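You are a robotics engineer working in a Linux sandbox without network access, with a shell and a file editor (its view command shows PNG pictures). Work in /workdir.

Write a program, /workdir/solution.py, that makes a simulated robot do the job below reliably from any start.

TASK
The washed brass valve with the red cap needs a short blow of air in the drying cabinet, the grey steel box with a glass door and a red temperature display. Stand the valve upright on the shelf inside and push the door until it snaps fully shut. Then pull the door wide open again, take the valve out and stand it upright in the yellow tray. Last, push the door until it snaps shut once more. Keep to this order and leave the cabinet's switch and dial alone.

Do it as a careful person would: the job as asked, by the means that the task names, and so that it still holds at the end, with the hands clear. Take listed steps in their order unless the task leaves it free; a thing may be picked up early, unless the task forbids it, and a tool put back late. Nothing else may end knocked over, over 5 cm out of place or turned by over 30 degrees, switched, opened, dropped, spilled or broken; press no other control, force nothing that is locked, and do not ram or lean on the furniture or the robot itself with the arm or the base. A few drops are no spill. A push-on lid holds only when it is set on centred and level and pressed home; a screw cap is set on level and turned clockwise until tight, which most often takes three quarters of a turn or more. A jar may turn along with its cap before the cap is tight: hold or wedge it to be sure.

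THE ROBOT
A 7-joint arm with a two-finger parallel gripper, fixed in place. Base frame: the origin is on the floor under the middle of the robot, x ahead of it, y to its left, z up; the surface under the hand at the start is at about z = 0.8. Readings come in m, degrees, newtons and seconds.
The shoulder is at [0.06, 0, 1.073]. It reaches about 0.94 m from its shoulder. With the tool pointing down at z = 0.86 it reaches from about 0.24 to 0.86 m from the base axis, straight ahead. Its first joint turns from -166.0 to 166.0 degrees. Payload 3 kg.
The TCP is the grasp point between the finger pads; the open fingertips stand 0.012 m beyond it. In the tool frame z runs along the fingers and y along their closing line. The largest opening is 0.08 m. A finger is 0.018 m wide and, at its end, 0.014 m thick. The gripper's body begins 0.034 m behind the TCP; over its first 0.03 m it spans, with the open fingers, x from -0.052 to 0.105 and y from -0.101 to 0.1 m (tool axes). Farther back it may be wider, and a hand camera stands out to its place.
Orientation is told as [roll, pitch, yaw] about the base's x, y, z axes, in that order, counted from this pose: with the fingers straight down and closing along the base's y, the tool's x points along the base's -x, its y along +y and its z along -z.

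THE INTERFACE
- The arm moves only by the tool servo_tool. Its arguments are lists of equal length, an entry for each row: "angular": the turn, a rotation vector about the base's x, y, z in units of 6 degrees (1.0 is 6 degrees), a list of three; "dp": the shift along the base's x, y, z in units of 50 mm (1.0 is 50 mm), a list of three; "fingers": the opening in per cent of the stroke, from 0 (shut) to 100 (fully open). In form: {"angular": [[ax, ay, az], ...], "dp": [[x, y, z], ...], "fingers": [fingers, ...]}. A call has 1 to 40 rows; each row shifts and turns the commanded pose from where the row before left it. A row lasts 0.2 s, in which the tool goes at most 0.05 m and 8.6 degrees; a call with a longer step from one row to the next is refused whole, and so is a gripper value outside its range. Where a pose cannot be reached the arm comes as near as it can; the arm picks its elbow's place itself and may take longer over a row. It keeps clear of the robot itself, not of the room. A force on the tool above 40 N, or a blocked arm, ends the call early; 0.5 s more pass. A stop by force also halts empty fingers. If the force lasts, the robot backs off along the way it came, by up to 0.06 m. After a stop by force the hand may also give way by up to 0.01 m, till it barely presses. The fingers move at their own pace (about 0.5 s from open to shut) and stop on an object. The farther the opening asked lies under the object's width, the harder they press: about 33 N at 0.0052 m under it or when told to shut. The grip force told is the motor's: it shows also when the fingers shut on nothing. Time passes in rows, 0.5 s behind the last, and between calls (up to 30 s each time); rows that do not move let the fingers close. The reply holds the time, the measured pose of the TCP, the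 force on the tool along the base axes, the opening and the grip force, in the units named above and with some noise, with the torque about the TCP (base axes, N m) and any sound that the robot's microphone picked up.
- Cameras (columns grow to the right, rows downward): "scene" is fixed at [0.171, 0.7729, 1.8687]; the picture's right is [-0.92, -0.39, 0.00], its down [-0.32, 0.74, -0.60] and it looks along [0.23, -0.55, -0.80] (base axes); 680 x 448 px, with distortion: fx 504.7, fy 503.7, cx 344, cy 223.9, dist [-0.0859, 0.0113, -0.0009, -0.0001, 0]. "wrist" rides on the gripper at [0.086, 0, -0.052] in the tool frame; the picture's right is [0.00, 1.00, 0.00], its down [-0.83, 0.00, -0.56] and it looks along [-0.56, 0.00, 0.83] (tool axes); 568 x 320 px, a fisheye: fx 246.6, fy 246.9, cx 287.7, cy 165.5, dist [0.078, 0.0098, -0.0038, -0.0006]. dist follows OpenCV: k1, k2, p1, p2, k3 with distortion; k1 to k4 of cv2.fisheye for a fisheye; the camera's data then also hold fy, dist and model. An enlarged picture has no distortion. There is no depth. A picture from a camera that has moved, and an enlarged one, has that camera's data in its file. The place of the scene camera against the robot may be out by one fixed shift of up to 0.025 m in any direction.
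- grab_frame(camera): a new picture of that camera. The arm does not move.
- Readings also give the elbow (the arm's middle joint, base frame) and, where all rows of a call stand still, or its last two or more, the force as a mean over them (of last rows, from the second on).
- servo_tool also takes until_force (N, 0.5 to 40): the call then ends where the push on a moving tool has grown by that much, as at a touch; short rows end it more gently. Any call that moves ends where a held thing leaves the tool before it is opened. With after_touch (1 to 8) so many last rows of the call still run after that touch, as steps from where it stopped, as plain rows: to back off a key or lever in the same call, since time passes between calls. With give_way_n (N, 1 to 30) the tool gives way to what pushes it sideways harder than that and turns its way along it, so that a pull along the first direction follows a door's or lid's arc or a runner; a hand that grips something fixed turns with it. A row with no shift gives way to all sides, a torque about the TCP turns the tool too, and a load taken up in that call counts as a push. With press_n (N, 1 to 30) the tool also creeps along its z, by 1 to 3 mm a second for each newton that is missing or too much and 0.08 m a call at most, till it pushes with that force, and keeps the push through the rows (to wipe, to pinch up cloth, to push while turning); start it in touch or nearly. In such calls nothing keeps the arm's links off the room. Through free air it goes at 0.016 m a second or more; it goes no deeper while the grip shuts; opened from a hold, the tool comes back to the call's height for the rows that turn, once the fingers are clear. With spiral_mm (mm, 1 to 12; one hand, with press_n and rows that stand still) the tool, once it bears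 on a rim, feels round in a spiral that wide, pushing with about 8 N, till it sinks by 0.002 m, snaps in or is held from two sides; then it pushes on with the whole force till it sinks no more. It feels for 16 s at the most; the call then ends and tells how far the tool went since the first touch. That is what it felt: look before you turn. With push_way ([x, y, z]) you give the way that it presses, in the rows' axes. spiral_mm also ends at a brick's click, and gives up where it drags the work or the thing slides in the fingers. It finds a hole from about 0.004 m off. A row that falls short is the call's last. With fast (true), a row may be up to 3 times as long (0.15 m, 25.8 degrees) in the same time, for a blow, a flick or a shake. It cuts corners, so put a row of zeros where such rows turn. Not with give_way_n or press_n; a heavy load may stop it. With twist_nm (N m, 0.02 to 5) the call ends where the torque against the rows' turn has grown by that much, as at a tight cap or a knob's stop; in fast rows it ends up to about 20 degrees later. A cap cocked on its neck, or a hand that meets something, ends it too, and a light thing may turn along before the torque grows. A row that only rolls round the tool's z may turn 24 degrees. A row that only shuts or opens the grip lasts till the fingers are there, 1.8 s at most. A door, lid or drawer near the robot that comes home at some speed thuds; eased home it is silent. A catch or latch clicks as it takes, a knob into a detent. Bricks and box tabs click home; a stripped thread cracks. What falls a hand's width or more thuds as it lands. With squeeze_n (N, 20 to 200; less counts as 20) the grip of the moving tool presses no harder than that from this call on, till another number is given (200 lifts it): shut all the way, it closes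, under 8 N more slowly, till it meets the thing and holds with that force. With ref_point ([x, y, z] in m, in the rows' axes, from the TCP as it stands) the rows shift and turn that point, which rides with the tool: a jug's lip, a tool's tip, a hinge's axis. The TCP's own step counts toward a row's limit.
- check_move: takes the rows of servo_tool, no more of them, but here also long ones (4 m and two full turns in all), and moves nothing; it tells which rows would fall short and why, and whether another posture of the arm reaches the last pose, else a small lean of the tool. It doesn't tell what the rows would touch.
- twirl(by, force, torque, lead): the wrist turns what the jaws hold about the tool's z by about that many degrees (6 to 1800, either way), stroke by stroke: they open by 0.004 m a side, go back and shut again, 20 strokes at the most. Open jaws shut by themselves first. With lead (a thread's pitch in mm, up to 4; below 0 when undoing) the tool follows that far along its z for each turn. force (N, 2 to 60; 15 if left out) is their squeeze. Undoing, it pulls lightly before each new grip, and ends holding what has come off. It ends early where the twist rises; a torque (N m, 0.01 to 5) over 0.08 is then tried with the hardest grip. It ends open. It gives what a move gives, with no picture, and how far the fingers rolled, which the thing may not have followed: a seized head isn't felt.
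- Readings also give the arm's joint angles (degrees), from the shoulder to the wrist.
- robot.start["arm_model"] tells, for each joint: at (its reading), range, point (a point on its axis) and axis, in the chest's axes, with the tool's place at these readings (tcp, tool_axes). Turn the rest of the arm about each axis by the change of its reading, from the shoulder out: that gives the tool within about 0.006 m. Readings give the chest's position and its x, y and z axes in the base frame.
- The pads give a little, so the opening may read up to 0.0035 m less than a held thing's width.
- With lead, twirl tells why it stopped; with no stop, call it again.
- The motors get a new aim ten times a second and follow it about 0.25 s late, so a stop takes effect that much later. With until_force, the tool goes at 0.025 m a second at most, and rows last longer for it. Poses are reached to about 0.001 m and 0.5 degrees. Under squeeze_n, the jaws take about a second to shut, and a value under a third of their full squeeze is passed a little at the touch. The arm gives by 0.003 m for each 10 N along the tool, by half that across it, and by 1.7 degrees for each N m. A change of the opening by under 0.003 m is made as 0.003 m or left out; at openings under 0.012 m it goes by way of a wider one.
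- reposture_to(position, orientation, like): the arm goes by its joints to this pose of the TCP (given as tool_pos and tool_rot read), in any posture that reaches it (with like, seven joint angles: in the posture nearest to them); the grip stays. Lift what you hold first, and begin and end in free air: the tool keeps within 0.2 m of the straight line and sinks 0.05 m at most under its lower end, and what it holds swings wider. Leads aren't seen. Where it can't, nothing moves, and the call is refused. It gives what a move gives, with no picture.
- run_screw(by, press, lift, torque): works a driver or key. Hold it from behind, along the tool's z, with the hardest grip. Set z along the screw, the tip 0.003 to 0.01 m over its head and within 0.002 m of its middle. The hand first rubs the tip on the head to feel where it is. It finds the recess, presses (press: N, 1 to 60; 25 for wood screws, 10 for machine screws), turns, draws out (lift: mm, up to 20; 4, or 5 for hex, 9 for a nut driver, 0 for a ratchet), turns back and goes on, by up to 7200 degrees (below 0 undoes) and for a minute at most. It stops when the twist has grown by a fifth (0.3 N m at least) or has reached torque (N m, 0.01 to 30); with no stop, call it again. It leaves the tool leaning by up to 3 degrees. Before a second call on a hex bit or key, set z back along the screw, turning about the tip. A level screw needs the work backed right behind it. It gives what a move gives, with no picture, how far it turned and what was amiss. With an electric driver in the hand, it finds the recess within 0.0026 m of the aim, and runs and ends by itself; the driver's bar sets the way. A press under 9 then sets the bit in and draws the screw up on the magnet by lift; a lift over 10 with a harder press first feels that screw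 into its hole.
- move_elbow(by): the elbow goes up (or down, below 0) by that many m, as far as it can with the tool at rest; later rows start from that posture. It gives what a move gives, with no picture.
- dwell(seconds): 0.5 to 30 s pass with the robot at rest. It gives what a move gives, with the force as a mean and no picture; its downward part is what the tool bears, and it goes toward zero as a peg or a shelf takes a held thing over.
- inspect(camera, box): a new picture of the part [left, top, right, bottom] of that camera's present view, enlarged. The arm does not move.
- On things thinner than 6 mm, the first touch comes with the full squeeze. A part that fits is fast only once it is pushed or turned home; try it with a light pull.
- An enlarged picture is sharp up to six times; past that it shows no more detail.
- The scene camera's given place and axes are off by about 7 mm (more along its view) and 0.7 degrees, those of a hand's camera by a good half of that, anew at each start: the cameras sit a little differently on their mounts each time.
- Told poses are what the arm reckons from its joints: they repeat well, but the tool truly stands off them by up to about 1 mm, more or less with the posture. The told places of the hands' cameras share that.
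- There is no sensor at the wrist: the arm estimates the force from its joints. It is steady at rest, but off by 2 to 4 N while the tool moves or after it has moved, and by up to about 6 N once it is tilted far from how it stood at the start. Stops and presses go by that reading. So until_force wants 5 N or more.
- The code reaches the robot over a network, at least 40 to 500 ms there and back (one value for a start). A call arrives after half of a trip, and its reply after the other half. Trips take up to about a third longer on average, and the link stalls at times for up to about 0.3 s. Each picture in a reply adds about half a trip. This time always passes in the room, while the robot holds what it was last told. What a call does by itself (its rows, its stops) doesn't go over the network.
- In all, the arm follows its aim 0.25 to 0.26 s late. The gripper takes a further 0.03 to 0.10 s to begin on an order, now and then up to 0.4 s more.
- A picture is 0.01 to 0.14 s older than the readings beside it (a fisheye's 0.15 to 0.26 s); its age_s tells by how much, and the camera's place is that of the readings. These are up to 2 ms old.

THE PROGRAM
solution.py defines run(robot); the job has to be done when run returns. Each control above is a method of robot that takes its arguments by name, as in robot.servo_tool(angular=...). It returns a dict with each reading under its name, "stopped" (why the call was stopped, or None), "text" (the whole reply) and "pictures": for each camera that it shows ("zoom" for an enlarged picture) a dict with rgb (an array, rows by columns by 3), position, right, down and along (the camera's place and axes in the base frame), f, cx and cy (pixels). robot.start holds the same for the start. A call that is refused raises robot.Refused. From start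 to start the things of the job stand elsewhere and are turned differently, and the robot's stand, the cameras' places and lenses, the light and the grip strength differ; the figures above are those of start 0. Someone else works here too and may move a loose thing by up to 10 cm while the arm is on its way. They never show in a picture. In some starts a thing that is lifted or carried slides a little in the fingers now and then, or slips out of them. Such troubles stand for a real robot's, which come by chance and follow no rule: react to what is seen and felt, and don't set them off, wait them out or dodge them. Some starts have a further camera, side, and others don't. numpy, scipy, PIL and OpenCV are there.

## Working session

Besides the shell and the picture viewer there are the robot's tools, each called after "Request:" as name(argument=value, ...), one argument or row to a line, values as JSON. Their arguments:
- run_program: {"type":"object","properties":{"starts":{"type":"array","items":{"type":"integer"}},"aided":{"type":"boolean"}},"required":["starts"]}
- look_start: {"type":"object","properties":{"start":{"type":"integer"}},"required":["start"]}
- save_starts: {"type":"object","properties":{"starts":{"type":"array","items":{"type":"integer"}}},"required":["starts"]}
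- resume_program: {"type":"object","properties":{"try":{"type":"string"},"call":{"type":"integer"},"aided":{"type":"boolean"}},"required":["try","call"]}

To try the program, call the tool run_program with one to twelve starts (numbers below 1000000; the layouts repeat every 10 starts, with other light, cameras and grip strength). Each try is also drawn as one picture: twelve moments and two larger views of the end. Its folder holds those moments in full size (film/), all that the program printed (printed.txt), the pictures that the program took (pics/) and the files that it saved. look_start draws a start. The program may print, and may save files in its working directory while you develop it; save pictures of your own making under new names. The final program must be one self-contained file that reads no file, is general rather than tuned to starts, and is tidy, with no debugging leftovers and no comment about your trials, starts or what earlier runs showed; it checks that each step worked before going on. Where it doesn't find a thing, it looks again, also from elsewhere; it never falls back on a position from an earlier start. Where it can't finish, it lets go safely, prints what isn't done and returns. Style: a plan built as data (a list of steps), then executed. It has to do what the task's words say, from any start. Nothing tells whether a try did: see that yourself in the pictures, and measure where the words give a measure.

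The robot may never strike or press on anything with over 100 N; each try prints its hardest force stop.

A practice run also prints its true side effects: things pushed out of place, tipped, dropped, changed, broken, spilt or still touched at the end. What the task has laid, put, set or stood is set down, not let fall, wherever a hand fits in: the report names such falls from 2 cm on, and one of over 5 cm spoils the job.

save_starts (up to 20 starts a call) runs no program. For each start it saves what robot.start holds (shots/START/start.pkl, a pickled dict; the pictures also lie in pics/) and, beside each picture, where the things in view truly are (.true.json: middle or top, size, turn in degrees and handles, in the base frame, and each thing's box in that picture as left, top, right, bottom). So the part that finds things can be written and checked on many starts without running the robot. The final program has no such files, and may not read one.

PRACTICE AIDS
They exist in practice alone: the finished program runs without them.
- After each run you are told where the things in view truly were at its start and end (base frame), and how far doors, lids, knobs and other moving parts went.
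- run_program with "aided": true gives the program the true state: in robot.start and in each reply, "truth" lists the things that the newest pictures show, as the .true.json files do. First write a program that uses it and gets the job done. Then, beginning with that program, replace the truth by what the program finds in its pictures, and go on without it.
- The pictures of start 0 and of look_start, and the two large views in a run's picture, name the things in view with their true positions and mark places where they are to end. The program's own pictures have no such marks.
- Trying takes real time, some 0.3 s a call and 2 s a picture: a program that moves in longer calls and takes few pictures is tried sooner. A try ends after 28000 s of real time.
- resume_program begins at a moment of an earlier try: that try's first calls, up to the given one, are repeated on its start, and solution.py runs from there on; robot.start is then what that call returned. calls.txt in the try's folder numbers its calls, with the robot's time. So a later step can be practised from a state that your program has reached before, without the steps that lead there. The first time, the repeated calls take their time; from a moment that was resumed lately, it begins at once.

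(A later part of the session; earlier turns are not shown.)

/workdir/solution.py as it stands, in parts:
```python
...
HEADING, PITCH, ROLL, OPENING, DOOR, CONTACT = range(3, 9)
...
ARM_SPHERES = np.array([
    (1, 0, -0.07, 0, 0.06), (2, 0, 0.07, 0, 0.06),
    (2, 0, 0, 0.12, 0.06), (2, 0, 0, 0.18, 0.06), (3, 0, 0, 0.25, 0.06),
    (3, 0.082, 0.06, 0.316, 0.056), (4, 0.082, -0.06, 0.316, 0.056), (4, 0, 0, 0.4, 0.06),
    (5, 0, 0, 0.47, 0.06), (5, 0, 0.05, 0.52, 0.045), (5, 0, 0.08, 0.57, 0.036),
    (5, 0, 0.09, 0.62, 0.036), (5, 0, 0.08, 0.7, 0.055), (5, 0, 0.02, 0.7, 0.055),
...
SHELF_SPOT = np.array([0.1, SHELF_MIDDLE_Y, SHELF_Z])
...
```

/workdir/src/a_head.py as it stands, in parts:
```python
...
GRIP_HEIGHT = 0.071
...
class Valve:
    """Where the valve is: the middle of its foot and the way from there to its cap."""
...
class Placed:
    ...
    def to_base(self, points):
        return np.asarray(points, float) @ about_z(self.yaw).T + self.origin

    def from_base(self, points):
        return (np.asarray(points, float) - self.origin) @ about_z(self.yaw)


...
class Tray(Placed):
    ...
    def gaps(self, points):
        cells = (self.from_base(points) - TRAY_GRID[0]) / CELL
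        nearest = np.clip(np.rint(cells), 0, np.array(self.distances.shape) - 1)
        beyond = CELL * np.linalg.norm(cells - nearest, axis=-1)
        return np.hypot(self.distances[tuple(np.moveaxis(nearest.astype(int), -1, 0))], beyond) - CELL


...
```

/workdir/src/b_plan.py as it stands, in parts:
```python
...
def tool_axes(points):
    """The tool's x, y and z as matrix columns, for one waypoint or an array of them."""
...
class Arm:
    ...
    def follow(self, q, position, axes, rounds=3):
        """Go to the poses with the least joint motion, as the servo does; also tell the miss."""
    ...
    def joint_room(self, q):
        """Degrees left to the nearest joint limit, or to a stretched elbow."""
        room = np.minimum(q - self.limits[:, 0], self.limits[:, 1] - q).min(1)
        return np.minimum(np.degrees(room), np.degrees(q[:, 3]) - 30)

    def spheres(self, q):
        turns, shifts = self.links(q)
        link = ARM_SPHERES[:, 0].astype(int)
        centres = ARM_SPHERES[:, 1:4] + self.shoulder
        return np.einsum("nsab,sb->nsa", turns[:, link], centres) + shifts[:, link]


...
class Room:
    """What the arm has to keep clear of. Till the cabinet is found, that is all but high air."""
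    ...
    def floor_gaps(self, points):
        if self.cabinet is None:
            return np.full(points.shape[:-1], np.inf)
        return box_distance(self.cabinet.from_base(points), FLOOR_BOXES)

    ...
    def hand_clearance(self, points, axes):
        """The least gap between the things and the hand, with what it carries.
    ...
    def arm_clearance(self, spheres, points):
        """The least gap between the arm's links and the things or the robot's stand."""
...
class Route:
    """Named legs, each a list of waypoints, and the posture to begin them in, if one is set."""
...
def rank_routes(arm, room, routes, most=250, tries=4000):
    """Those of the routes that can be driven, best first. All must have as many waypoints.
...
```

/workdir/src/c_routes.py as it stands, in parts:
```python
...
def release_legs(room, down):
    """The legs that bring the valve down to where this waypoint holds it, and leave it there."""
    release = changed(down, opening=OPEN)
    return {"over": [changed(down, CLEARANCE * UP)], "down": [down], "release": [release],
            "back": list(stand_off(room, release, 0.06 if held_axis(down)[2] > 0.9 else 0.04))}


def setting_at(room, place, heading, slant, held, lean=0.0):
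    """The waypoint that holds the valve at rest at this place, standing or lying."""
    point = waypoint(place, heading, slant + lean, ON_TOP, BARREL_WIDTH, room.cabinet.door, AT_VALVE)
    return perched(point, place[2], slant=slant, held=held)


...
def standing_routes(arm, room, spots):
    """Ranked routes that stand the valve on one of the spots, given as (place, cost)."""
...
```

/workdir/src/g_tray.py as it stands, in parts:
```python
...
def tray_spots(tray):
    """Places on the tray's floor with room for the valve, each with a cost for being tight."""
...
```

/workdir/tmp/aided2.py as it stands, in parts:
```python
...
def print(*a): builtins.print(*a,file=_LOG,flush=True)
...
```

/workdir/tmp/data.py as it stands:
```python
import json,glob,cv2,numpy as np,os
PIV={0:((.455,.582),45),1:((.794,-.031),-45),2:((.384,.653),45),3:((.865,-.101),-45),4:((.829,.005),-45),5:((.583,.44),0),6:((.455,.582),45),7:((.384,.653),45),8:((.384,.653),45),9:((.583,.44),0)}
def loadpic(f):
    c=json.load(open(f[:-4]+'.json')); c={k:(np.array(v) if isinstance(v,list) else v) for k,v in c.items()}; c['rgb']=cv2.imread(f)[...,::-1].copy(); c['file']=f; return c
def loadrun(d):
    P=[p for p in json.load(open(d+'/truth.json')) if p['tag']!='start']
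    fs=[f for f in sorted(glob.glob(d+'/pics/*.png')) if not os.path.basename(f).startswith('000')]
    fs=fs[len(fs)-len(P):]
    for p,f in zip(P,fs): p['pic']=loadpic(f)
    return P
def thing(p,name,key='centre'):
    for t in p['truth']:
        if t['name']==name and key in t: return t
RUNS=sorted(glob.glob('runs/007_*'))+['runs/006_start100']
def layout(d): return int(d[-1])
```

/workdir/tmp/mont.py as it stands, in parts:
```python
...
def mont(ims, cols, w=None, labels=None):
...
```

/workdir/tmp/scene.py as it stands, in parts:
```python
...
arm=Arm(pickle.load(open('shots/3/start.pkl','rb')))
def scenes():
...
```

```bash
cd /workdir && cat >> tmp/scene.py <<'E'
def trace(room,r,only=0.03):
    c=room.cabinet; q=np.radians([r.posture]); P=[(n,p) for n,l in r.legs.items() for p in l]
    for (_,a),(n,b) in zip(P[:1]+P,P):
        worst=[9,9,999]
        for p in np.linspace(a,b,12):
            p[CONTACT]=b[CONTACT]; q,_=arm.follow(q,p[None,:3],tool_axes(p[None]),2); S=arm.spheres(q)
            g=np.minimum(room.gaps(S,p[None,DOOR]),room.floor_gaps(S))[0]-ARM_SPHERES[:,4]
            worst=np.minimum(worst,[room.hand_clearance(p[None],tool_axes(p[None]))[0],room.arm_clearance(S,p[None])[0],arm.joint_room(q)[0]])
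        print('      %-8s'%n,c.from_base(b[:3]),'h%.0f p%.0f'%(b[3]-c.yaw,b[4]),'hand %.3f arm %.3f jr %.0f'%tuple(worst),'sph',g.argmin(),g.min().round(3),np.degrees(q[0]).round())
E
cat > tmp/t.py <<'E'
exec(open('tmp/scene.py').read())
S=scenes()
for k in (2,7):
    room=S[k]; c=room.cabinet; rs=standing_routes(arm,room,[(c.to_base(SHELF_SPOT),0)]); print(k); trace(room,rs[0])
for k in (1,9,8):
    room=S[k]; c=room.cabinet; room.valve=Valve(c.to_base(SHELF_SPOT)); rs=standing_routes(arm,room,tray_spots(room.tray)); print(k,rs[0].cost); trace(room,rs[0])
for k in (0,1):
  room=S[k]; c=room.cabinet; print([(c.from_base(s)[:2].round(2).tolist(),round(float(x),2),round(float(np.linalg.norm(s[:2]-[.06,0])),2)) for s,x in tray_spots(room.tray)])
E
python tmp/t.py
```

```text
2
      view     [-0.227 -0.265  0.169] h72 p15 hand 0.122 arm 0.101 jr 36 sph 14 0.101 [ 13.   9.   5. 138.  74.  81.  33.]
      ready    [-0.227 -0.265  0.089] h72 p15 hand 0.048 arm 0.049 jr 36 sph 14 0.049 [ 14.  21.   5. 135.  75.  78.  24.]
      grip     [-0.209 -0.21   0.073] h72 p15 hand 0.032 arm 0.049 jr 39 sph 17 0.061 [ 18.  24.   9. 135.  82.  73.  23.]
      lift     [-0.209 -0.21   0.095] h72 p15 hand 0.032 arm 0.061 jr 38 sph 14 0.072 [ 18.  20.   9. 136.  82.  74.  25.]
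      carry    [-0.149 -0.203  0.095] h72 p15 hand 0.054 arm 0.067 jr 38 sph 14 0.067 [ 20.  26.  10. 126.  82.  72.  29.]
      carry    [-0.125 -0.2    0.095] h72 p15 hand 0.035 arm 0.065 jr 48 sph 14 0.065 [ 21.  29.  10. 122.  82.  71.  31.]
      carry    [-0.125 -0.2    0.093] h72 p15 hand 0.031 arm 0.063 jr 52 sph 14 0.063 [ 21.  29.  10. 122.  82.  71.  31.]
      carry    [-0.125 -0.195  0.093] h60 p15 hand 0.031 arm 0.063 jr 45 sph 17 0.08 [ 21.  25.  12. 129.  97.  64.  27.]
      carry    [-0.125 -0.19   0.093] h48 p15 hand 0.031 arm 0.080 jr 40 sph 17 0.08 [ 22.  22.  14. 134. 113.  58.  21.]
      carry    [-0.125 -0.185  0.093] h36 p15 hand 0.031 arm 0.080 jr 33 sph 17 0.08 [ 24.  20.  16. 137. 131.  54.  14.]
      carry    [-0.125 -0.18   0.093] h24 p15 hand 0.031 arm 0.080 jr 14 sph 17 0.08 [ 27.  18.  18. 139. 150.  52.   7.]
      near     [-0.125 -0.18   0.179] h24 p15 hand 0.031 arm 0.080 jr 14 sph 17 0.166 [ 26.   5.  20. 141. 148.  43.  17.]
      near     [ 0.03  -0.18   0.179] h24 p15 hand 0.030 arm 0.070 jr 16 sph 12 0.07 [ 30.  28.  19. 108. 141.  31.  20.]
      over     [ 0.09  -0.18   0.179] h24 p15 hand 0.005 arm 0.013 jr 23 sph 12 0.013 [ 32.  37.  18.  92. 135.  25.  25.]
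      down     [ 0.09  -0.18   0.157] h24 p15 hand 0.005 arm 0.013 jr 27 sph 12 0.014 [ 33.  39.  18.  92. 137.  27.  23.]
      release  [ 0.09  -0.18   0.157] h24 p15 hand 0.005 arm 0.014 jr 27 sph 12 0.014 [ 33.  39.  18.  92. 137.  27.  23.]
      back     [ 0.037 -0.204  0.173] h24 p15 hand 0.001 arm 0.014 jr 26 sph 12 0.065 [ 28.  29.  18. 106. 138.  32.  22.]
      back     [-0.06  -0.204  0.173] h24 p15 hand 0.005 arm 0.065 jr 21 sph 12 0.158 [ 25.  15.  19. 128. 143.  40.  18.]
7
      view     [-0.188 -0.106  0.181] h72 p27 hand 0.101 arm 0.095 jr 35 sph 14 0.177 [113.   8. -69. 139.  90.  65.  43.]
      ready    [-0.188 -0.106  0.101] h72 p27 hand 0.072 arm 0.084 jr 35 sph 17 0.114 [102.  27. -59. 138. 103.  77.  34.]
      grip     [-0.172 -0.055  0.073] h72 p27 hand 0.021 arm 0.059 jr 36 sph 17 0.087 [102.  33. -53. 134. 111.  76.  35.]
      lift     [-0.172 -0.055  0.095] h72 p27 hand 0.045 arm 0.076 jr 40 sph 17 0.109 [104.  29. -55. 134. 108.  74.  37.]
      carry    [-0.143 -0.108  0.095] h72 p27 hand 0.051 arm 0.076 jr 40 sph 17 0.109 [ 97.  34. -56. 129. 105.  81.  38.]
      carry    [-0.125 -0.14   0.095] h72 p27 hand 0.035 arm 0.089 jr 45 sph 14 0.094 [ 92.  37. -56. 126. 103.  85.  38.]
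      carry    [-0.125 -0.14   0.166] h72 p27 hand 0.035 arm 0.090 jr 47 sph 15 0.131 [ 98.  28. -63. 127.  96.  81.  44.]
      carry    [-0.125 -0.15   0.166] h57 p27 hand 0.089 arm 0.086 jr 40 sph 15 0.156 [106.  22. -66. 134. 106.  67.  46.]
      carry    [-0.125 -0.16   0.166] h42 p27 hand 0.111 arm 0.087 jr 37 sph 15 0.171 [113.  17. -68. 137. 119.  52.  45.]
      carry    [-0.125 -0.17   0.166] h27 p27 hand 0.109 arm 0.078 jr 28 sph 13 0.174 [119.  16. -70. 138. 136.  39.  41.]
      carry    [-0.125 -0.18   0.166] h12 p27 hand 0.099 arm 0.057 jr 8 sph 13 0.15 [124.  19. -73. 136. 156.  30.  36.]
      near     [-0.125 -0.18   0.179] h12 p27 hand 0.099 arm 0.057 jr 8 sph 13 0.152 [127.  17. -75. 136. 155.  27.  35.]
      near     [ 0.03  -0.18   0.179] h12 p27 hand 0.029 arm 0.060 jr 9 sph 12 0.072 [ 98.  40. -53. 107. 141.  27.  63.]
      over     [ 0.09  -0.18   0.179] h12 p27 hand 0.026 arm 0.020 jr 23 sph 12 0.02 [ 90.  49. -49.  93. 134.  25.  73.]
      down     [ 0.09  -0.18   0.157] h12 p27 hand 0.026 arm 0.018 jr 26 sph 12 0.018 [ 90.  51. -49.  92. 138.  26.  71.]
      release  [ 0.09  -0.18   0.157] h12 p27 hand 0.026 arm 0.018 jr 26 sph 12 0.018 [ 90.  51. -49.  92. 138.  26.  71.]
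      back     [ 0.038 -0.191  0.184] h12 p27 hand 0.024 arm 0.018 jr 25 sph 12 0.066 [ 97.  41. -53. 105. 139.  28.  65.]
      back     [-0.06  -0.191  0.184] h12 p27 hand 0.024 arm 0.066 jr 17 sph 13 0.136 [111.  26. -62. 125. 147.  28.  48.]
1 0.7703260611432636
      view     [-0.06  -0.18   0.186] h0 p27 hand 0.075 arm 0.145 jr 39 sph 17 0.145 [ -45.    7.   39.  135. -114.   41.  -43.]
      ready    [ 0.034 -0.18   0.186] h0 p27 hand 0.023 arm 0.088 jr 39 sph 17 0.088 [ -46.   20.   36.  121. -119.   40.  -50.]
      grip     [ 0.087 -0.18   0.158] h0 p27 hand 0.021 arm 0.053 jr 41 sph 13 0.053 [ -46.   30.   33.  111. -123.   40.  -52.]
      lift     [ 0.087 -0.18   0.18 ] h0 p27 hand 0.028 arm 0.047 jr 41 sph 13 0.047 [ -46.   27.   34.  111. -120.   39.  -54.]
      carry    [ 0.027 -0.18   0.18 ] h0 p27 hand 0.028 arm 0.047 jr 44 sph 17 0.096 [ -46.   19.   36.  122. -119.   41.  -49.]
      carry    [-0.125 -0.18   0.18 ] h0 p27 hand 0.028 arm 0.096 jr 30 sph 17 0.156 [ -42.   -1.   42.  144. -109.   42.  -39.]
      carry    [-0.125 -0.18   0.093] h0 p27 hand 0.031 arm 0.105 jr 30 sph 12 0.105 [ -40.   16.   42.  143. -121.   56.  -31.]
      carry    [-0.125 -0.205  0.093] h-12 p27 hand 0.031 arm 0.105 jr 31 sph 17 0.106 [ -39.   16.   42.  142. -109.   62.  -31.]
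      carry    [-0.125 -0.23   0.093] h-24 p27 hand 0.031 arm 0.106 jr 32 sph 17 0.106 [-38.  17.  42. 141. -98.  68. -30.]
      carry    [-0.125 -0.255  0.093] h-36 p27 hand 0.031 arm 0.106 jr 33 sph 17 0.106 [-38.  19.  42. 139. -89.  74. -29.]
      carry    [-0.125 -0.28   0.093] h-48 p27 hand 0.031 arm 0.093 jr 35 sph 14 0.093 [-38.  21.  41. 136. -80.  80. -27.]
      near     [-0.125 -0.28   0.166] h-48 p27 hand 0.031 arm 0.093 jr 36 sph 14 0.093 [-41.   8.  44. 138. -72.  76. -37.]
      near     [-0.06  -0.745  0.166] h-48 p27 hand 0.011 arm 0.071 jr 19 sph 17 0.084 [ -77.    1.    8.  142. -137.   32.  -27.]
      over     [-0.06  -0.745  0.097] h-48 p27 hand 0.021 arm 0.032 jr 21 sph 16 0.032 [ -77.   11.    9.  142. -143.   40.  -20.]
      down     [-0.06  -0.745  0.075] h-48 p27 hand 0.009 arm 0.017 jr 20 sph 16 0.017 [ -77.   15.    9.  141. -144.   43.  -18.]
      release  [-0.06  -0.745  0.075] h-48 p27 hand 0.009 arm 0.017 jr 20 sph 16 0.017 [ -77.   15.    9.  141. -144.   43.  -18.]
      back     [-0.096 -0.705  0.102] h-48 p27 hand 0.009 arm 0.015 jr 20 sph 17 0.017 [ -75.    5.   11.  150. -139.   43.  -19.]
      back     [-0.096 -0.705  0.182] h-48 p27 hand 0.015 arm 0.017 jr 23 sph 17 0.088 [ -76.   -8.   10.  151. -132.   32.  -29.]
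9 0.8447586809282958
      view     [-0.06  -0.168  0.186] h-12 p27 hand 0.047 arm 0.102 jr 33 sph 14 0.102 [  36.    1.    3.  141. -103.   46.  -42.]
      ready    [ 0.035 -0.168  0.186] h-12 p27 hand 0.023 arm 0.085 jr 33 sph 17 0.085 [  32.   12.   -0.  126. -106.   40.  -46.]
      grip     [ 0.087 -0.179  0.158] h-12 p27 hand 0.021 arm 0.056 jr 48 sph 13 0.056 [  29.   21.   -2.  118. -110.   37.  -44.]
      lift     [ 0.087 -0.179  0.18 ] h-12 p27 hand 0.027 arm 0.053 jr 54 sph 13 0.053 [  29.   18.   -2.  118. -108.   36.  -47.]
      carry    [ 0.027 -0.18   0.18 ] h-12 p27 hand 0.027 arm 0.053 jr 45 sph 17 0.094 [  32.   11.   -1.  129. -108.   40.  -44.]
      carry    [-0.125 -0.18   0.18 ] h-12 p27 hand 0.028 arm 0.072 jr 23 sph 14 0.125 [ 39.  -7.   6. 151. -99.  49. -40.]
      carry    [-0.125 -0.18   0.093] h-12 p27 hand 0.031 arm 0.072 jr 23 sph 17 0.106 [  39.    8.    7.  148. -108.   54.  -26.]
      carry    [-0.125 -0.23   0.093] h-27 p27 hand 0.031 arm 0.106 jr 25 sph 17 0.106 [ 38.   8.   6. 149. -96.  59. -26.]
      carry    [-0.125 -0.28   0.093] h-42 p27 hand 0.031 arm 0.106 jr 25 sph 17 0.106 [ 37.   8.   4. 149. -84.  63. -26.]
      carry    [-0.125 -0.33   0.093] h-57 p27 hand 0.031 arm 0.106 jr 25 sph 17 0.106 [ 35.   9.   2. 148. -75.  67. -26.]
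      carry    [-0.125 -0.38   0.093] h-72 p27 hand 0.031 arm 0.106 jr 26 sph 17 0.106 [ 32.  10.  -1. 145. -66.  71. -25.]
      near     [-0.125 -0.38   0.166] h-72 p27 hand 0.031 arm 0.106 jr 27 sph 14 0.132 [ 32.  -2.  -0. 147. -63.  76. -35.]
      near     [-0.087 -0.88   0.166] h-72 p27 hand 0.004 arm 0.074 jr 19 sph 17 0.084 [  -7.   16.  -37.  126. -124.   26.  -30.]
      over     [-0.087 -0.88   0.097] h-72 p27 hand 0.037 arm 0.034 jr 33 sph 17 0.034 [ -10.   26.  -33.  124. -131.   28.  -17.]
      down     [-0.087 -0.88   0.075] h-72 p27 hand 0.029 arm 0.019 jr 32 sph 15 0.019 [ -10.   29.  -32.  123. -132.   30.  -13.]
      release  [-0.087 -0.88   0.075] h-72 p27 hand 0.029 arm 0.019 jr 32 sph 15 0.019 [ -10.   29.  -32.  123. -132.   30.  -13.]
      back     [-0.104 -0.83   0.102] h-72 p27 hand 0.023 arm 0.018 jr 32 sph 17 0.018 [  -5.   18.  -33.  134. -128.   34.  -19.]
      back     [-0.104 -0.83   0.182] h-72 p27 hand 0.023 arm 0.018 jr 36 sph 17 0.088 [  -3.    5.  -36.  136. -120.   32.  -36.]
8 1.6197297566020752
      view     [-0.06  -0.168  0.186] h-12 p27 hand 0.047 arm 0.102 jr 30 sph 14 0.102 [  11.   18.   41.  124. -134.   31.  -44.]
      ready    [ 0.035 -0.168  0.186] h-12 p27 hand 0.023 arm 0.085 jr 30 sph 17 0.085 [  16.   33.   38.  105. -129.   30.  -58.]
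      grip     [ 0.087 -0.179  0.158] h-12 p27 hand 0.021 arm 0.059 jr 35 sph 17 0.078 [  19.   44.   36.   93. -129.   30.  -63.]
      lift     [ 0.087 -0.179  0.18 ] h-12 p27 hand 0.027 arm 0.058 jr 35 sph 17 0.058 [  19.   42.   36.   93. -126.   29.  -66.]
      carry    [ 0.027 -0.18   0.18 ] h-12 p27 hand 0.027 arm 0.058 jr 33 sph 17 0.094 [  15.   32.   38.  107. -131.   30.  -56.]
      carry    [-0.125 -0.18   0.18 ] h-12 p27 hand 0.028 arm 0.094 jr 25 sph 14 0.125 [   8.    7.   44.  136. -139.   30.  -32.]
      carry    [-0.125 -0.18   0.093] h-12 p27 hand 0.031 arm 0.106 jr 17 sph 17 0.106 [  10.   21.   42.  136. -147.   44.  -30.]
      carry    [-0.125 -0.255  0.093] h-24 p27 hand 0.031 arm 0.106 jr 17 sph 17 0.106 [   7.   20.   39.  137. -141.   46.  -30.]
      carry    [-0.125 -0.33   0.093] h-36 p27 hand 0.031 arm 0.106 jr 23 sph 17 0.106 [   5.   21.   35.  135. -134.   48.  -32.]
      carry    [-0.125 -0.405  0.093] h-48 p27 hand 0.031 arm 0.106 jr 30 sph 17 0.106 [   2.   23.   32.  131. -128.   50.  -34.]
      carry    [-0.125 -0.48   0.093] h-60 p27 hand 0.029 arm 0.106 jr 36 sph 17 0.106 [   0.   26.   29.  126. -120.   52.  -38.]
      near     [-0.125 -0.48   0.166] h-60 p27 hand 0.029 arm 0.106 jr 44 sph 17 0.116 [  -2.   16.   31.  127. -112.   46.  -45.]
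      near     [-0.165 -0.879  0.166] h-60 p27 hand 0.026 arm 0.090 jr 34 sph 17 0.095 [ -20.   48.   15.   75. -123.   12.  -64.]
      over     [-0.165 -0.879  0.097] h-60 p27 hand 0.022 arm 0.050 jr 29 sph 17 0.05 [ -21.   55.   17.   72. -135.   15.  -55.]
      down     [-0.165 -0.879  0.075] h-60 p27 hand 0.010 arm 0.042 jr 26 sph 17 0.042 [ -21.   58.   18.   71. -138.   16.  -53.]
      release  [-0.165 -0.879  0.075] h-60 p27 hand 0.010 arm 0.042 jr 26 sph 17 0.042 [ -21.   58.   18.   71. -138.   16.  -53.]
      back     [-0.192 -0.832  0.102] h-60 p27 hand 0.010 arm 0.042 jr 20 sph 17 0.06 [ -23.   45.   20.   89. -144.   21.  -44.]
      back     [-0.192 -0.832  0.182] h-60 p27 hand 0.025 arm 0.060 jr 20 sph 17 0.113 [ -22.   37.   17.   90. -132.   15.  -53.]
[([-0.01, -0.81], 0.1, 0.96), ([0.0, -0.85], 0.11, 0.99), ([0.01, -0.88], 0.16, 1.02), ([-0.04, -0.8], 0.36, 0.93), ([-0.0, -0.79], 0.37, 0.94), ([0.01, -0.82], 0.37, 0.98), ([-0.03, -0.84], 0.56, 0.97), ([-0.12, -0.69], 0.82, 0.8), ([0.04, -0.86], 0.85, 1.02), ([0.04, -0.89], 0.85, 1.05), ([0.0, -0.9], 0.85, 1.03), ([-0.08, -0.8], 0.95, 0.9)]
[([-0.06, -0.7], 0.09, 0.52), ([-0.06, -0.74], 0.11, 0.54), ([-0.06, -0.77], 0.11, 0.55), ([-0.08, -0.68], 0.37, 0.5), ([-0.04, -0.68], 0.37, 0.53), ([-0.04, -0.72], 0.37, 0.55), ([-0.04, -0.79], 0.37, 0.58), ([-0.08, -0.79], 0.54, 0.55), ([-0.08, -0.72], 0.56, 0.51), ([-0.11, -0.55], 0.77, 0.43), ([-0.11, -0.67], 0.77, 0.46), ([-0.03, -0.75], 0.85, 0.57)]
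```

```bash
cd /workdir && cat > tmp/t.py <<'E'
exec(open('tmp/scene.py').read())
S=scenes()
for k in (0,1,9):
    room=S[k]; c=room.cabinet; room.valve=Valve(c.to_base(SHELF_SPOT)); spots=tray_spots(room.tray)
    headings = room.cabinet.yaw + np.arange(-180.0, 180, 12)
    ends = [Route(release_legs(room, setting_at(room, place, heading, slant, GRIP_HEIGHT)), cost) for (place, cost), heading, slant in product(spots, headings, GRIP_SLANTS)]
    rs=rank_routes(arm,room,ends); seen=set(); print(k,len(rs))
    for r in rs:
        key=(id(r.legs),r.posture[4]>0)
        if key not in seen and len(seen)<16: seen.add(key); print('   ',c.from_base(r['down'][0][:3]),r['down'][0][3:5]-[c.yaw,0],'%.2f %.2f gap %.3f jr %.0f'%(r.cost,r.score,r.gap,r.joint_room),r.posture.round())
E
python tmp/t.py; grep -n "route" runs/007_start110/log.txt | tail -2; grep -n "^\[(array" runs/007_start110/log.txt | cut -c1-600
```

```text
0 0
1 1460
    [-0.06  -0.705  0.075] [120.  27.] 0.09 0.44 gap 0.028 jr 36 [-101.   49.   30.   86.   11.  105.   34.]
    [-0.06  -0.705  0.075] [120.  27.] 0.09 0.48 gap 0.028 jr 34 [-116.   58.   50.   86.   -3.  104.   45.]
    [-0.06  -0.745  0.075] [84. 27.] 0.11 0.48 gap 0.022 jr 59 [-98.  36.  12. 103.  41.  88.  36.]
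    [-0.06  -0.705  0.075] [108.  27.] 0.09 0.52 gap 0.023 jr 48 [-104.   44.   27.   94.   20.   97.   36.]
    [-0.06  -0.775  0.075] [60. 27.] 0.11 0.59 gap 0.018 jr 61 [-60.  35. -35. 113.  74.  92.  31.]
    [-0.06  -0.745  0.075] [72. 27.] 0.11 0.60 gap 0.018 jr 62 [-68.  33. -23. 110.  63.  92.  30.]
    [-0.06  -0.775  0.075] [72. 27.] 0.11 0.62 gap 0.017 jr 62 [-86.  34.  -6. 106.  55.  88.  34.]
    [-0.06  -0.775  0.075] [84. 27.] 0.11 0.66 gap 0.017 jr 55 [-98.  39.   9.  97.  40.  91.  36.]
    [-0.06  -0.705  0.075] [96. 27.] 0.09 0.75 gap 0.017 jr 57 [-91.  36.   9. 101.  36.  93.  32.]
    [-0.06  -0.775  0.075] [48. 27.] 0.11 0.77 gap 0.015 jr 53 [-49.  34. -47. 121.  87.  89.  33.]
    [-0.04  -0.685  0.075] [108.  27.] 0.37 0.77 gap 0.022 jr 47 [-81.  41.   3.  91.  33. 101.  29.]
    [-0.06  -0.705  0.075] [132.  27.] 0.09 0.81 gap 0.022 jr 22 [-86.  49.  14.  79.  11. 113.  21.]
    [-0.06  -0.705  0.075] [132.  27.] 0.09 0.81 gap 0.022 jr 22 [-104.   56.   39.   79.   -3.  112.   33.]
    [-0.06  -0.705  0.075] [84. 27.] 0.09 0.82 gap 0.014 jr 63 [-79.  32.  -7. 109.  51.  90.  31.]
    [-0.06  -0.745  0.075] [60. 27.] 0.11 0.85 gap 0.014 jr 56 [-56.  32. -37. 118.  75.  89.  31.]
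    [-0.04  -0.795  0.075] [72. 27.] 0.37 0.89 gap 0.017 jr 58 [-97.  38.   6.  99.  49.  86.  39.]
9 2050
    [-0.086 -0.849  0.075] [60. 27.] 0.10 0.35 gap 0.029 jr 55 [-58.  40.  -1.  94.  52.  90.  38.]
    [-0.087 -0.88   0.075] [48. 27.] 0.16 0.39 gap 0.029 jr 57 [-58.  39.  -4.  97.  60.  84.  41.]
    [-0.107 -0.905  0.075] [-132.   27.] 0.16 0.40 gap 0.029 jr 61 [-35.  36.   2. 103. -66.  77. -42.]
    [-0.087 -0.88   0.075] [36. 27.] 0.16 0.40 gap 0.028 jr 62 [-66.  34.   6. 106.  65.  71.  43.]
    [-0.107 -0.905  0.075] [-120.   27.] 0.16 0.41 gap 0.028 jr 62 [-36.  31.   2. 111. -76.  67. -41.]
    [-0.087 -0.88   0.075] [60. 27.] 0.16 0.42 gap 0.029 jr 47 [-64.  45.   4.  87.  48.  91.  42.]
    [-0.086 -0.849  0.075] [72. 27.] 0.10 0.43 gap 0.029 jr 42 [-71.  47.  18.  85.  34.  93.  42.]
    [-0.086 -0.849  0.075] [36. 27.] 0.10 0.44 gap 0.024 jr 62 [-39.  33. -22. 112.  78.  80.  38.]
    [-0.086 -0.849  0.075] [48. 27.] 0.10 0.46 gap 0.022 jr 61 [-60.  35.   1. 104.  60.  80.  40.]
    [-0.087 -0.88   0.075] [24. 27.] 0.16 0.47 gap 0.025 jr 59 [-30.  34. -33. 113.  90.  78.  40.]
    [-0.107 -0.905  0.075] [-144.   27.] 0.16 0.47 gap 0.025 jr 55 [-27.  41.  -8.  94. -52.  82. -43.]
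    [-0.107 -0.905  0.075] [12. 27.] 0.16 0.54 gap 0.022 jr 52 [-22.  35. -43. 118. 102.  76.  41.]
    [-0.06  -0.837  0.075] [36. 27.] 0.37 0.55 gap 0.033 jr 63 [-53.  31.  -2. 111.  73.  71.  40.]
    [-0.107 -0.905  0.075] [24. 27.] 0.16 0.58 gap 0.020 jr 62 [-46.  33. -18. 111.  82.  74.  40.]
    [-0.06  -0.837  0.075] [48. 27.] 0.37 0.59 gap 0.029 jr 61 [-56.  36.  -1. 103.  62.  79.  41.]
    [-0.107 -0.905  0.075] [-84.  27.] 0.16 0.60 gap 0.023 jr 40 [   2.   33.  -47.  122. -112.   25.  -22.]
177:route 2972 0.7164190324648279 0.2312358796596527 31.274369461470094 [-32.0434  42.7447  18.5168  61.2744  42.6504  72.286   87.6799] 2 0.3423943519592285
185:route 242 1.376720755662103 0.01154597818851471 23.42039237934008 [ 98.9822  28.3659 -65.175  125.815  133.1104  40.5229  55.0429] 3 1.1030216217041016
183:[(array([ 1.0371, -0.0072,  0.804 ]), np.float64(0.03710035011639952)), (array([ 1.0742, -0.0222,  0.804 ]), np.float64(0.03778900258216769)), (array([1.0186, 0.0003, 0.804 ]), np.float64(0.042408813825656054)), (array([ 1.0557, -0.0147,  0.804 ]), np.float64(0.042508033402065826)), (array([1.    , 0.0078, 0.804 ]), np.float64(0.09657624222644089)), (array([ 0.9646, -0.0265,  0.804 ]), np.float64(0.25032026146980396)), (array([0.8534, 0.0185, 0.804 ]), np.float64(0.29953360236899035)), (array([0.9815, 0.0152, 0.804 ]), np.float64(0.3556900688460008)), (array([ 0.9478, -0.0682,  0.804 ]), n
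```

```bash
cd /workdir && cat > tmp/t.py <<'E'
exec(open('tmp/scene.py').read())
S=scenes(); room=S[0]; c=room.cabinet; spots=tray_spots(room.tray)
empty=Room(c)
for slant in (8,15,27,35):
  out=[]
  for r in (0.84,0.88,0.92,0.96,1.0):
    rs=rank_routes(arm,empty,[Route({'a':[setting_at(empty,np.array([0.06+r,0,0.804]),h,slant,GRIP_HEIGHT)]}) for h in np.arange(-48,49,12.)])
    out.append((r,len(rs),rs and round(max(x.joint_room for x in rs)),sorted({int(x['a'][0][3]) for x in rs})))
  print(slant,out)
for s,cost in spots:
    for slant in (27,35):
        pts=np.array([setting_at(room,s,h,slant,GRIP_HEIGHT) for h in np.arange(-60,61,12.)]); pts[:,OPENING]=0.05
        print(s[:2],round(cost,2),slant,(room.hand_clearance(pts,tool_axes(pts))*1000).round())
E
python tmp/t.py; python -c "
import sys; sys.path.insert(0,'tmp')
from data import *; from mont import mont
P=loadrun('runs/007_start110')
cv2.imwrite('tmp/m.png',mont([p['pic']['rgb'][...,::-1] for p in P if p['tag'] in('top','right','left','tray','tray2','survey')],3))"
```

```text
8 [(0.84, 1792, 41, [-48, -36, -24, -12, 12, 24, 36, 48]), (0.88, 1766, 31, [-48, -36, -24, -12, 12, 24, 36, 48]), (0.92, 62, 6, [-24, 24]), (0.96, 0, [], []), (1.0, 0, [], [])]
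15 [(0.84, 1978, 42, [-48, -36, -24, -12, 12, 24, 36, 48]), (0.88, 1916, 31, [-48, -36, -24, -12, 12, 24, 36, 48]), (0.92, 37, 6, [-24, 24]), (0.96, 0, [], []), (1.0, 0, [], [])]
27 [(0.84, 2647, 43, [-48, -36, -24, -12, 0, 12, 24, 36, 48]), (0.88, 2606, 29, [-48, -36, -24, -12, 0, 12, 24, 36, 48]), (0.92, 100, 7, [-24, -12, 24]), (0.96, 0, [], []), (1.0, 0, [], [])]
35 [(0.84, 2595, 42, [-48, -36, -24, -12, 0, 12, 24, 36, 48]), (0.88, 2447, 32, [-48, -36, -24, -12, 0, 12, 24, 36, 48]), (0.92, 184, 8, [-12, 0, 12]), (0.96, 0, [], []), (1.0, 0, [], [])]
[ 1.016 -0.006] 0.1 27 [ 15.  17.  17.  14.   8.  -0.  -0.   2.   5.  -8. -12.]
[ 1.016 -0.006] 0.1 35 [20. 26. 25. 21. 15.  9.  9.  7.  4. -4. -8.]
[ 1.052 -0.022] 0.11 27 [  7.  18.   5.  -1.   1.   8.   6.  -3. -11. -10.  -4.]
[ 1.052 -0.022] 0.11 35 [15. 23. 13.  9.  7.  9.  8.  0. -6. -5.  3.]
[ 1.08  -0.033] 0.16 27 [-4.  1. -0.  5. 10. 12.  8.  1. -0.  1.  5.]
[ 1.08  -0.033] 0.16 35 [ 7. 10.  9.  6. 12. 15. 11.  6.  6.  5. 11.]
[ 0.989 -0.017] 0.36 27 [12.  8.  3.  3.  4.  4.  1.  1. -1. -0. -7.]
[ 0.989 -0.017] 0.36 35 [18. 14. 10. 10. 10.  8.  5.  6.  8.  8. -4.]
[1.005 0.02 ] 0.37 27 [ 7.  9. 15.  9.  7.  5. -1.  4.  7.  8.  3.]
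[1.005 0.02 ] 0.37 35 [10. 12. 22. 16. 14. 13.  9.  7.  7.  9.  6.]
[1.042 0.005] 0.37 27 [-3. 16. 24.  5. -1.  4.  6. 10.  8.  2. -1.]
[1.042 0.005] 0.37 35 [ 7. 20. 29. 13.  9.  6.  8. 11.  9.  4.  4.]
[ 1.026 -0.032] 0.56 27 [ 15.  11.   8.   1.  -1.  -1.   1. -11. -16. -16. -13.]
[ 1.026 -0.032] 0.56 35 [ 15.  11.   8.   6.   8.   8.   7.  -7. -12. -12. -10.]
[0.858 0.005] 0.82 27 [-12. -12.  -6.   3.  -9. -15. -15. -10.  -3.   1.  -2.]
[0.858 0.005] 0.82 35 [-7. -7. -1.  3. -4. -8. -8. -4.  3.  7.  6.]
[ 1.082 -0.002] 0.85 27 [-17.  -8.   7.   9.   8.  13.  15.  21.  18.  15.  15.]
[ 1.082 -0.002] 0.85 35 [-16.  -5.   6.  16.  12.  16.  24.  29.  23.  21.  22.]
[ 1.106 -0.022] 0.85 27 [-20. -10.   5.  14.  16.  17.  23.  19.  16.  16.  15.]
[ 1.106 -0.022] 0.85 35 [-18.  -7.   4.  15.  21.  27.  32.  25.  22.  23.  23.]
[ 1.091 -0.059] 0.85 27 [ 1.  4.  6. 12. 14.  4. -1. -3.  0.  8.  6.]
[ 1.091 -0.059] 0.85 35 [10.  9.  8. 15. 18.  9.  5.  5.  7. 11.  7.]
[ 0.959 -0.037] 0.95 27 [-1. -6. -7.  0. -3. -6. -5. -7. -4.  0. -2.]
[ 0.959 -0.037] 0.95 35 [ 5.  3.  3.  6.  3.  1. -5. -7. -4.  0.  3.]
```

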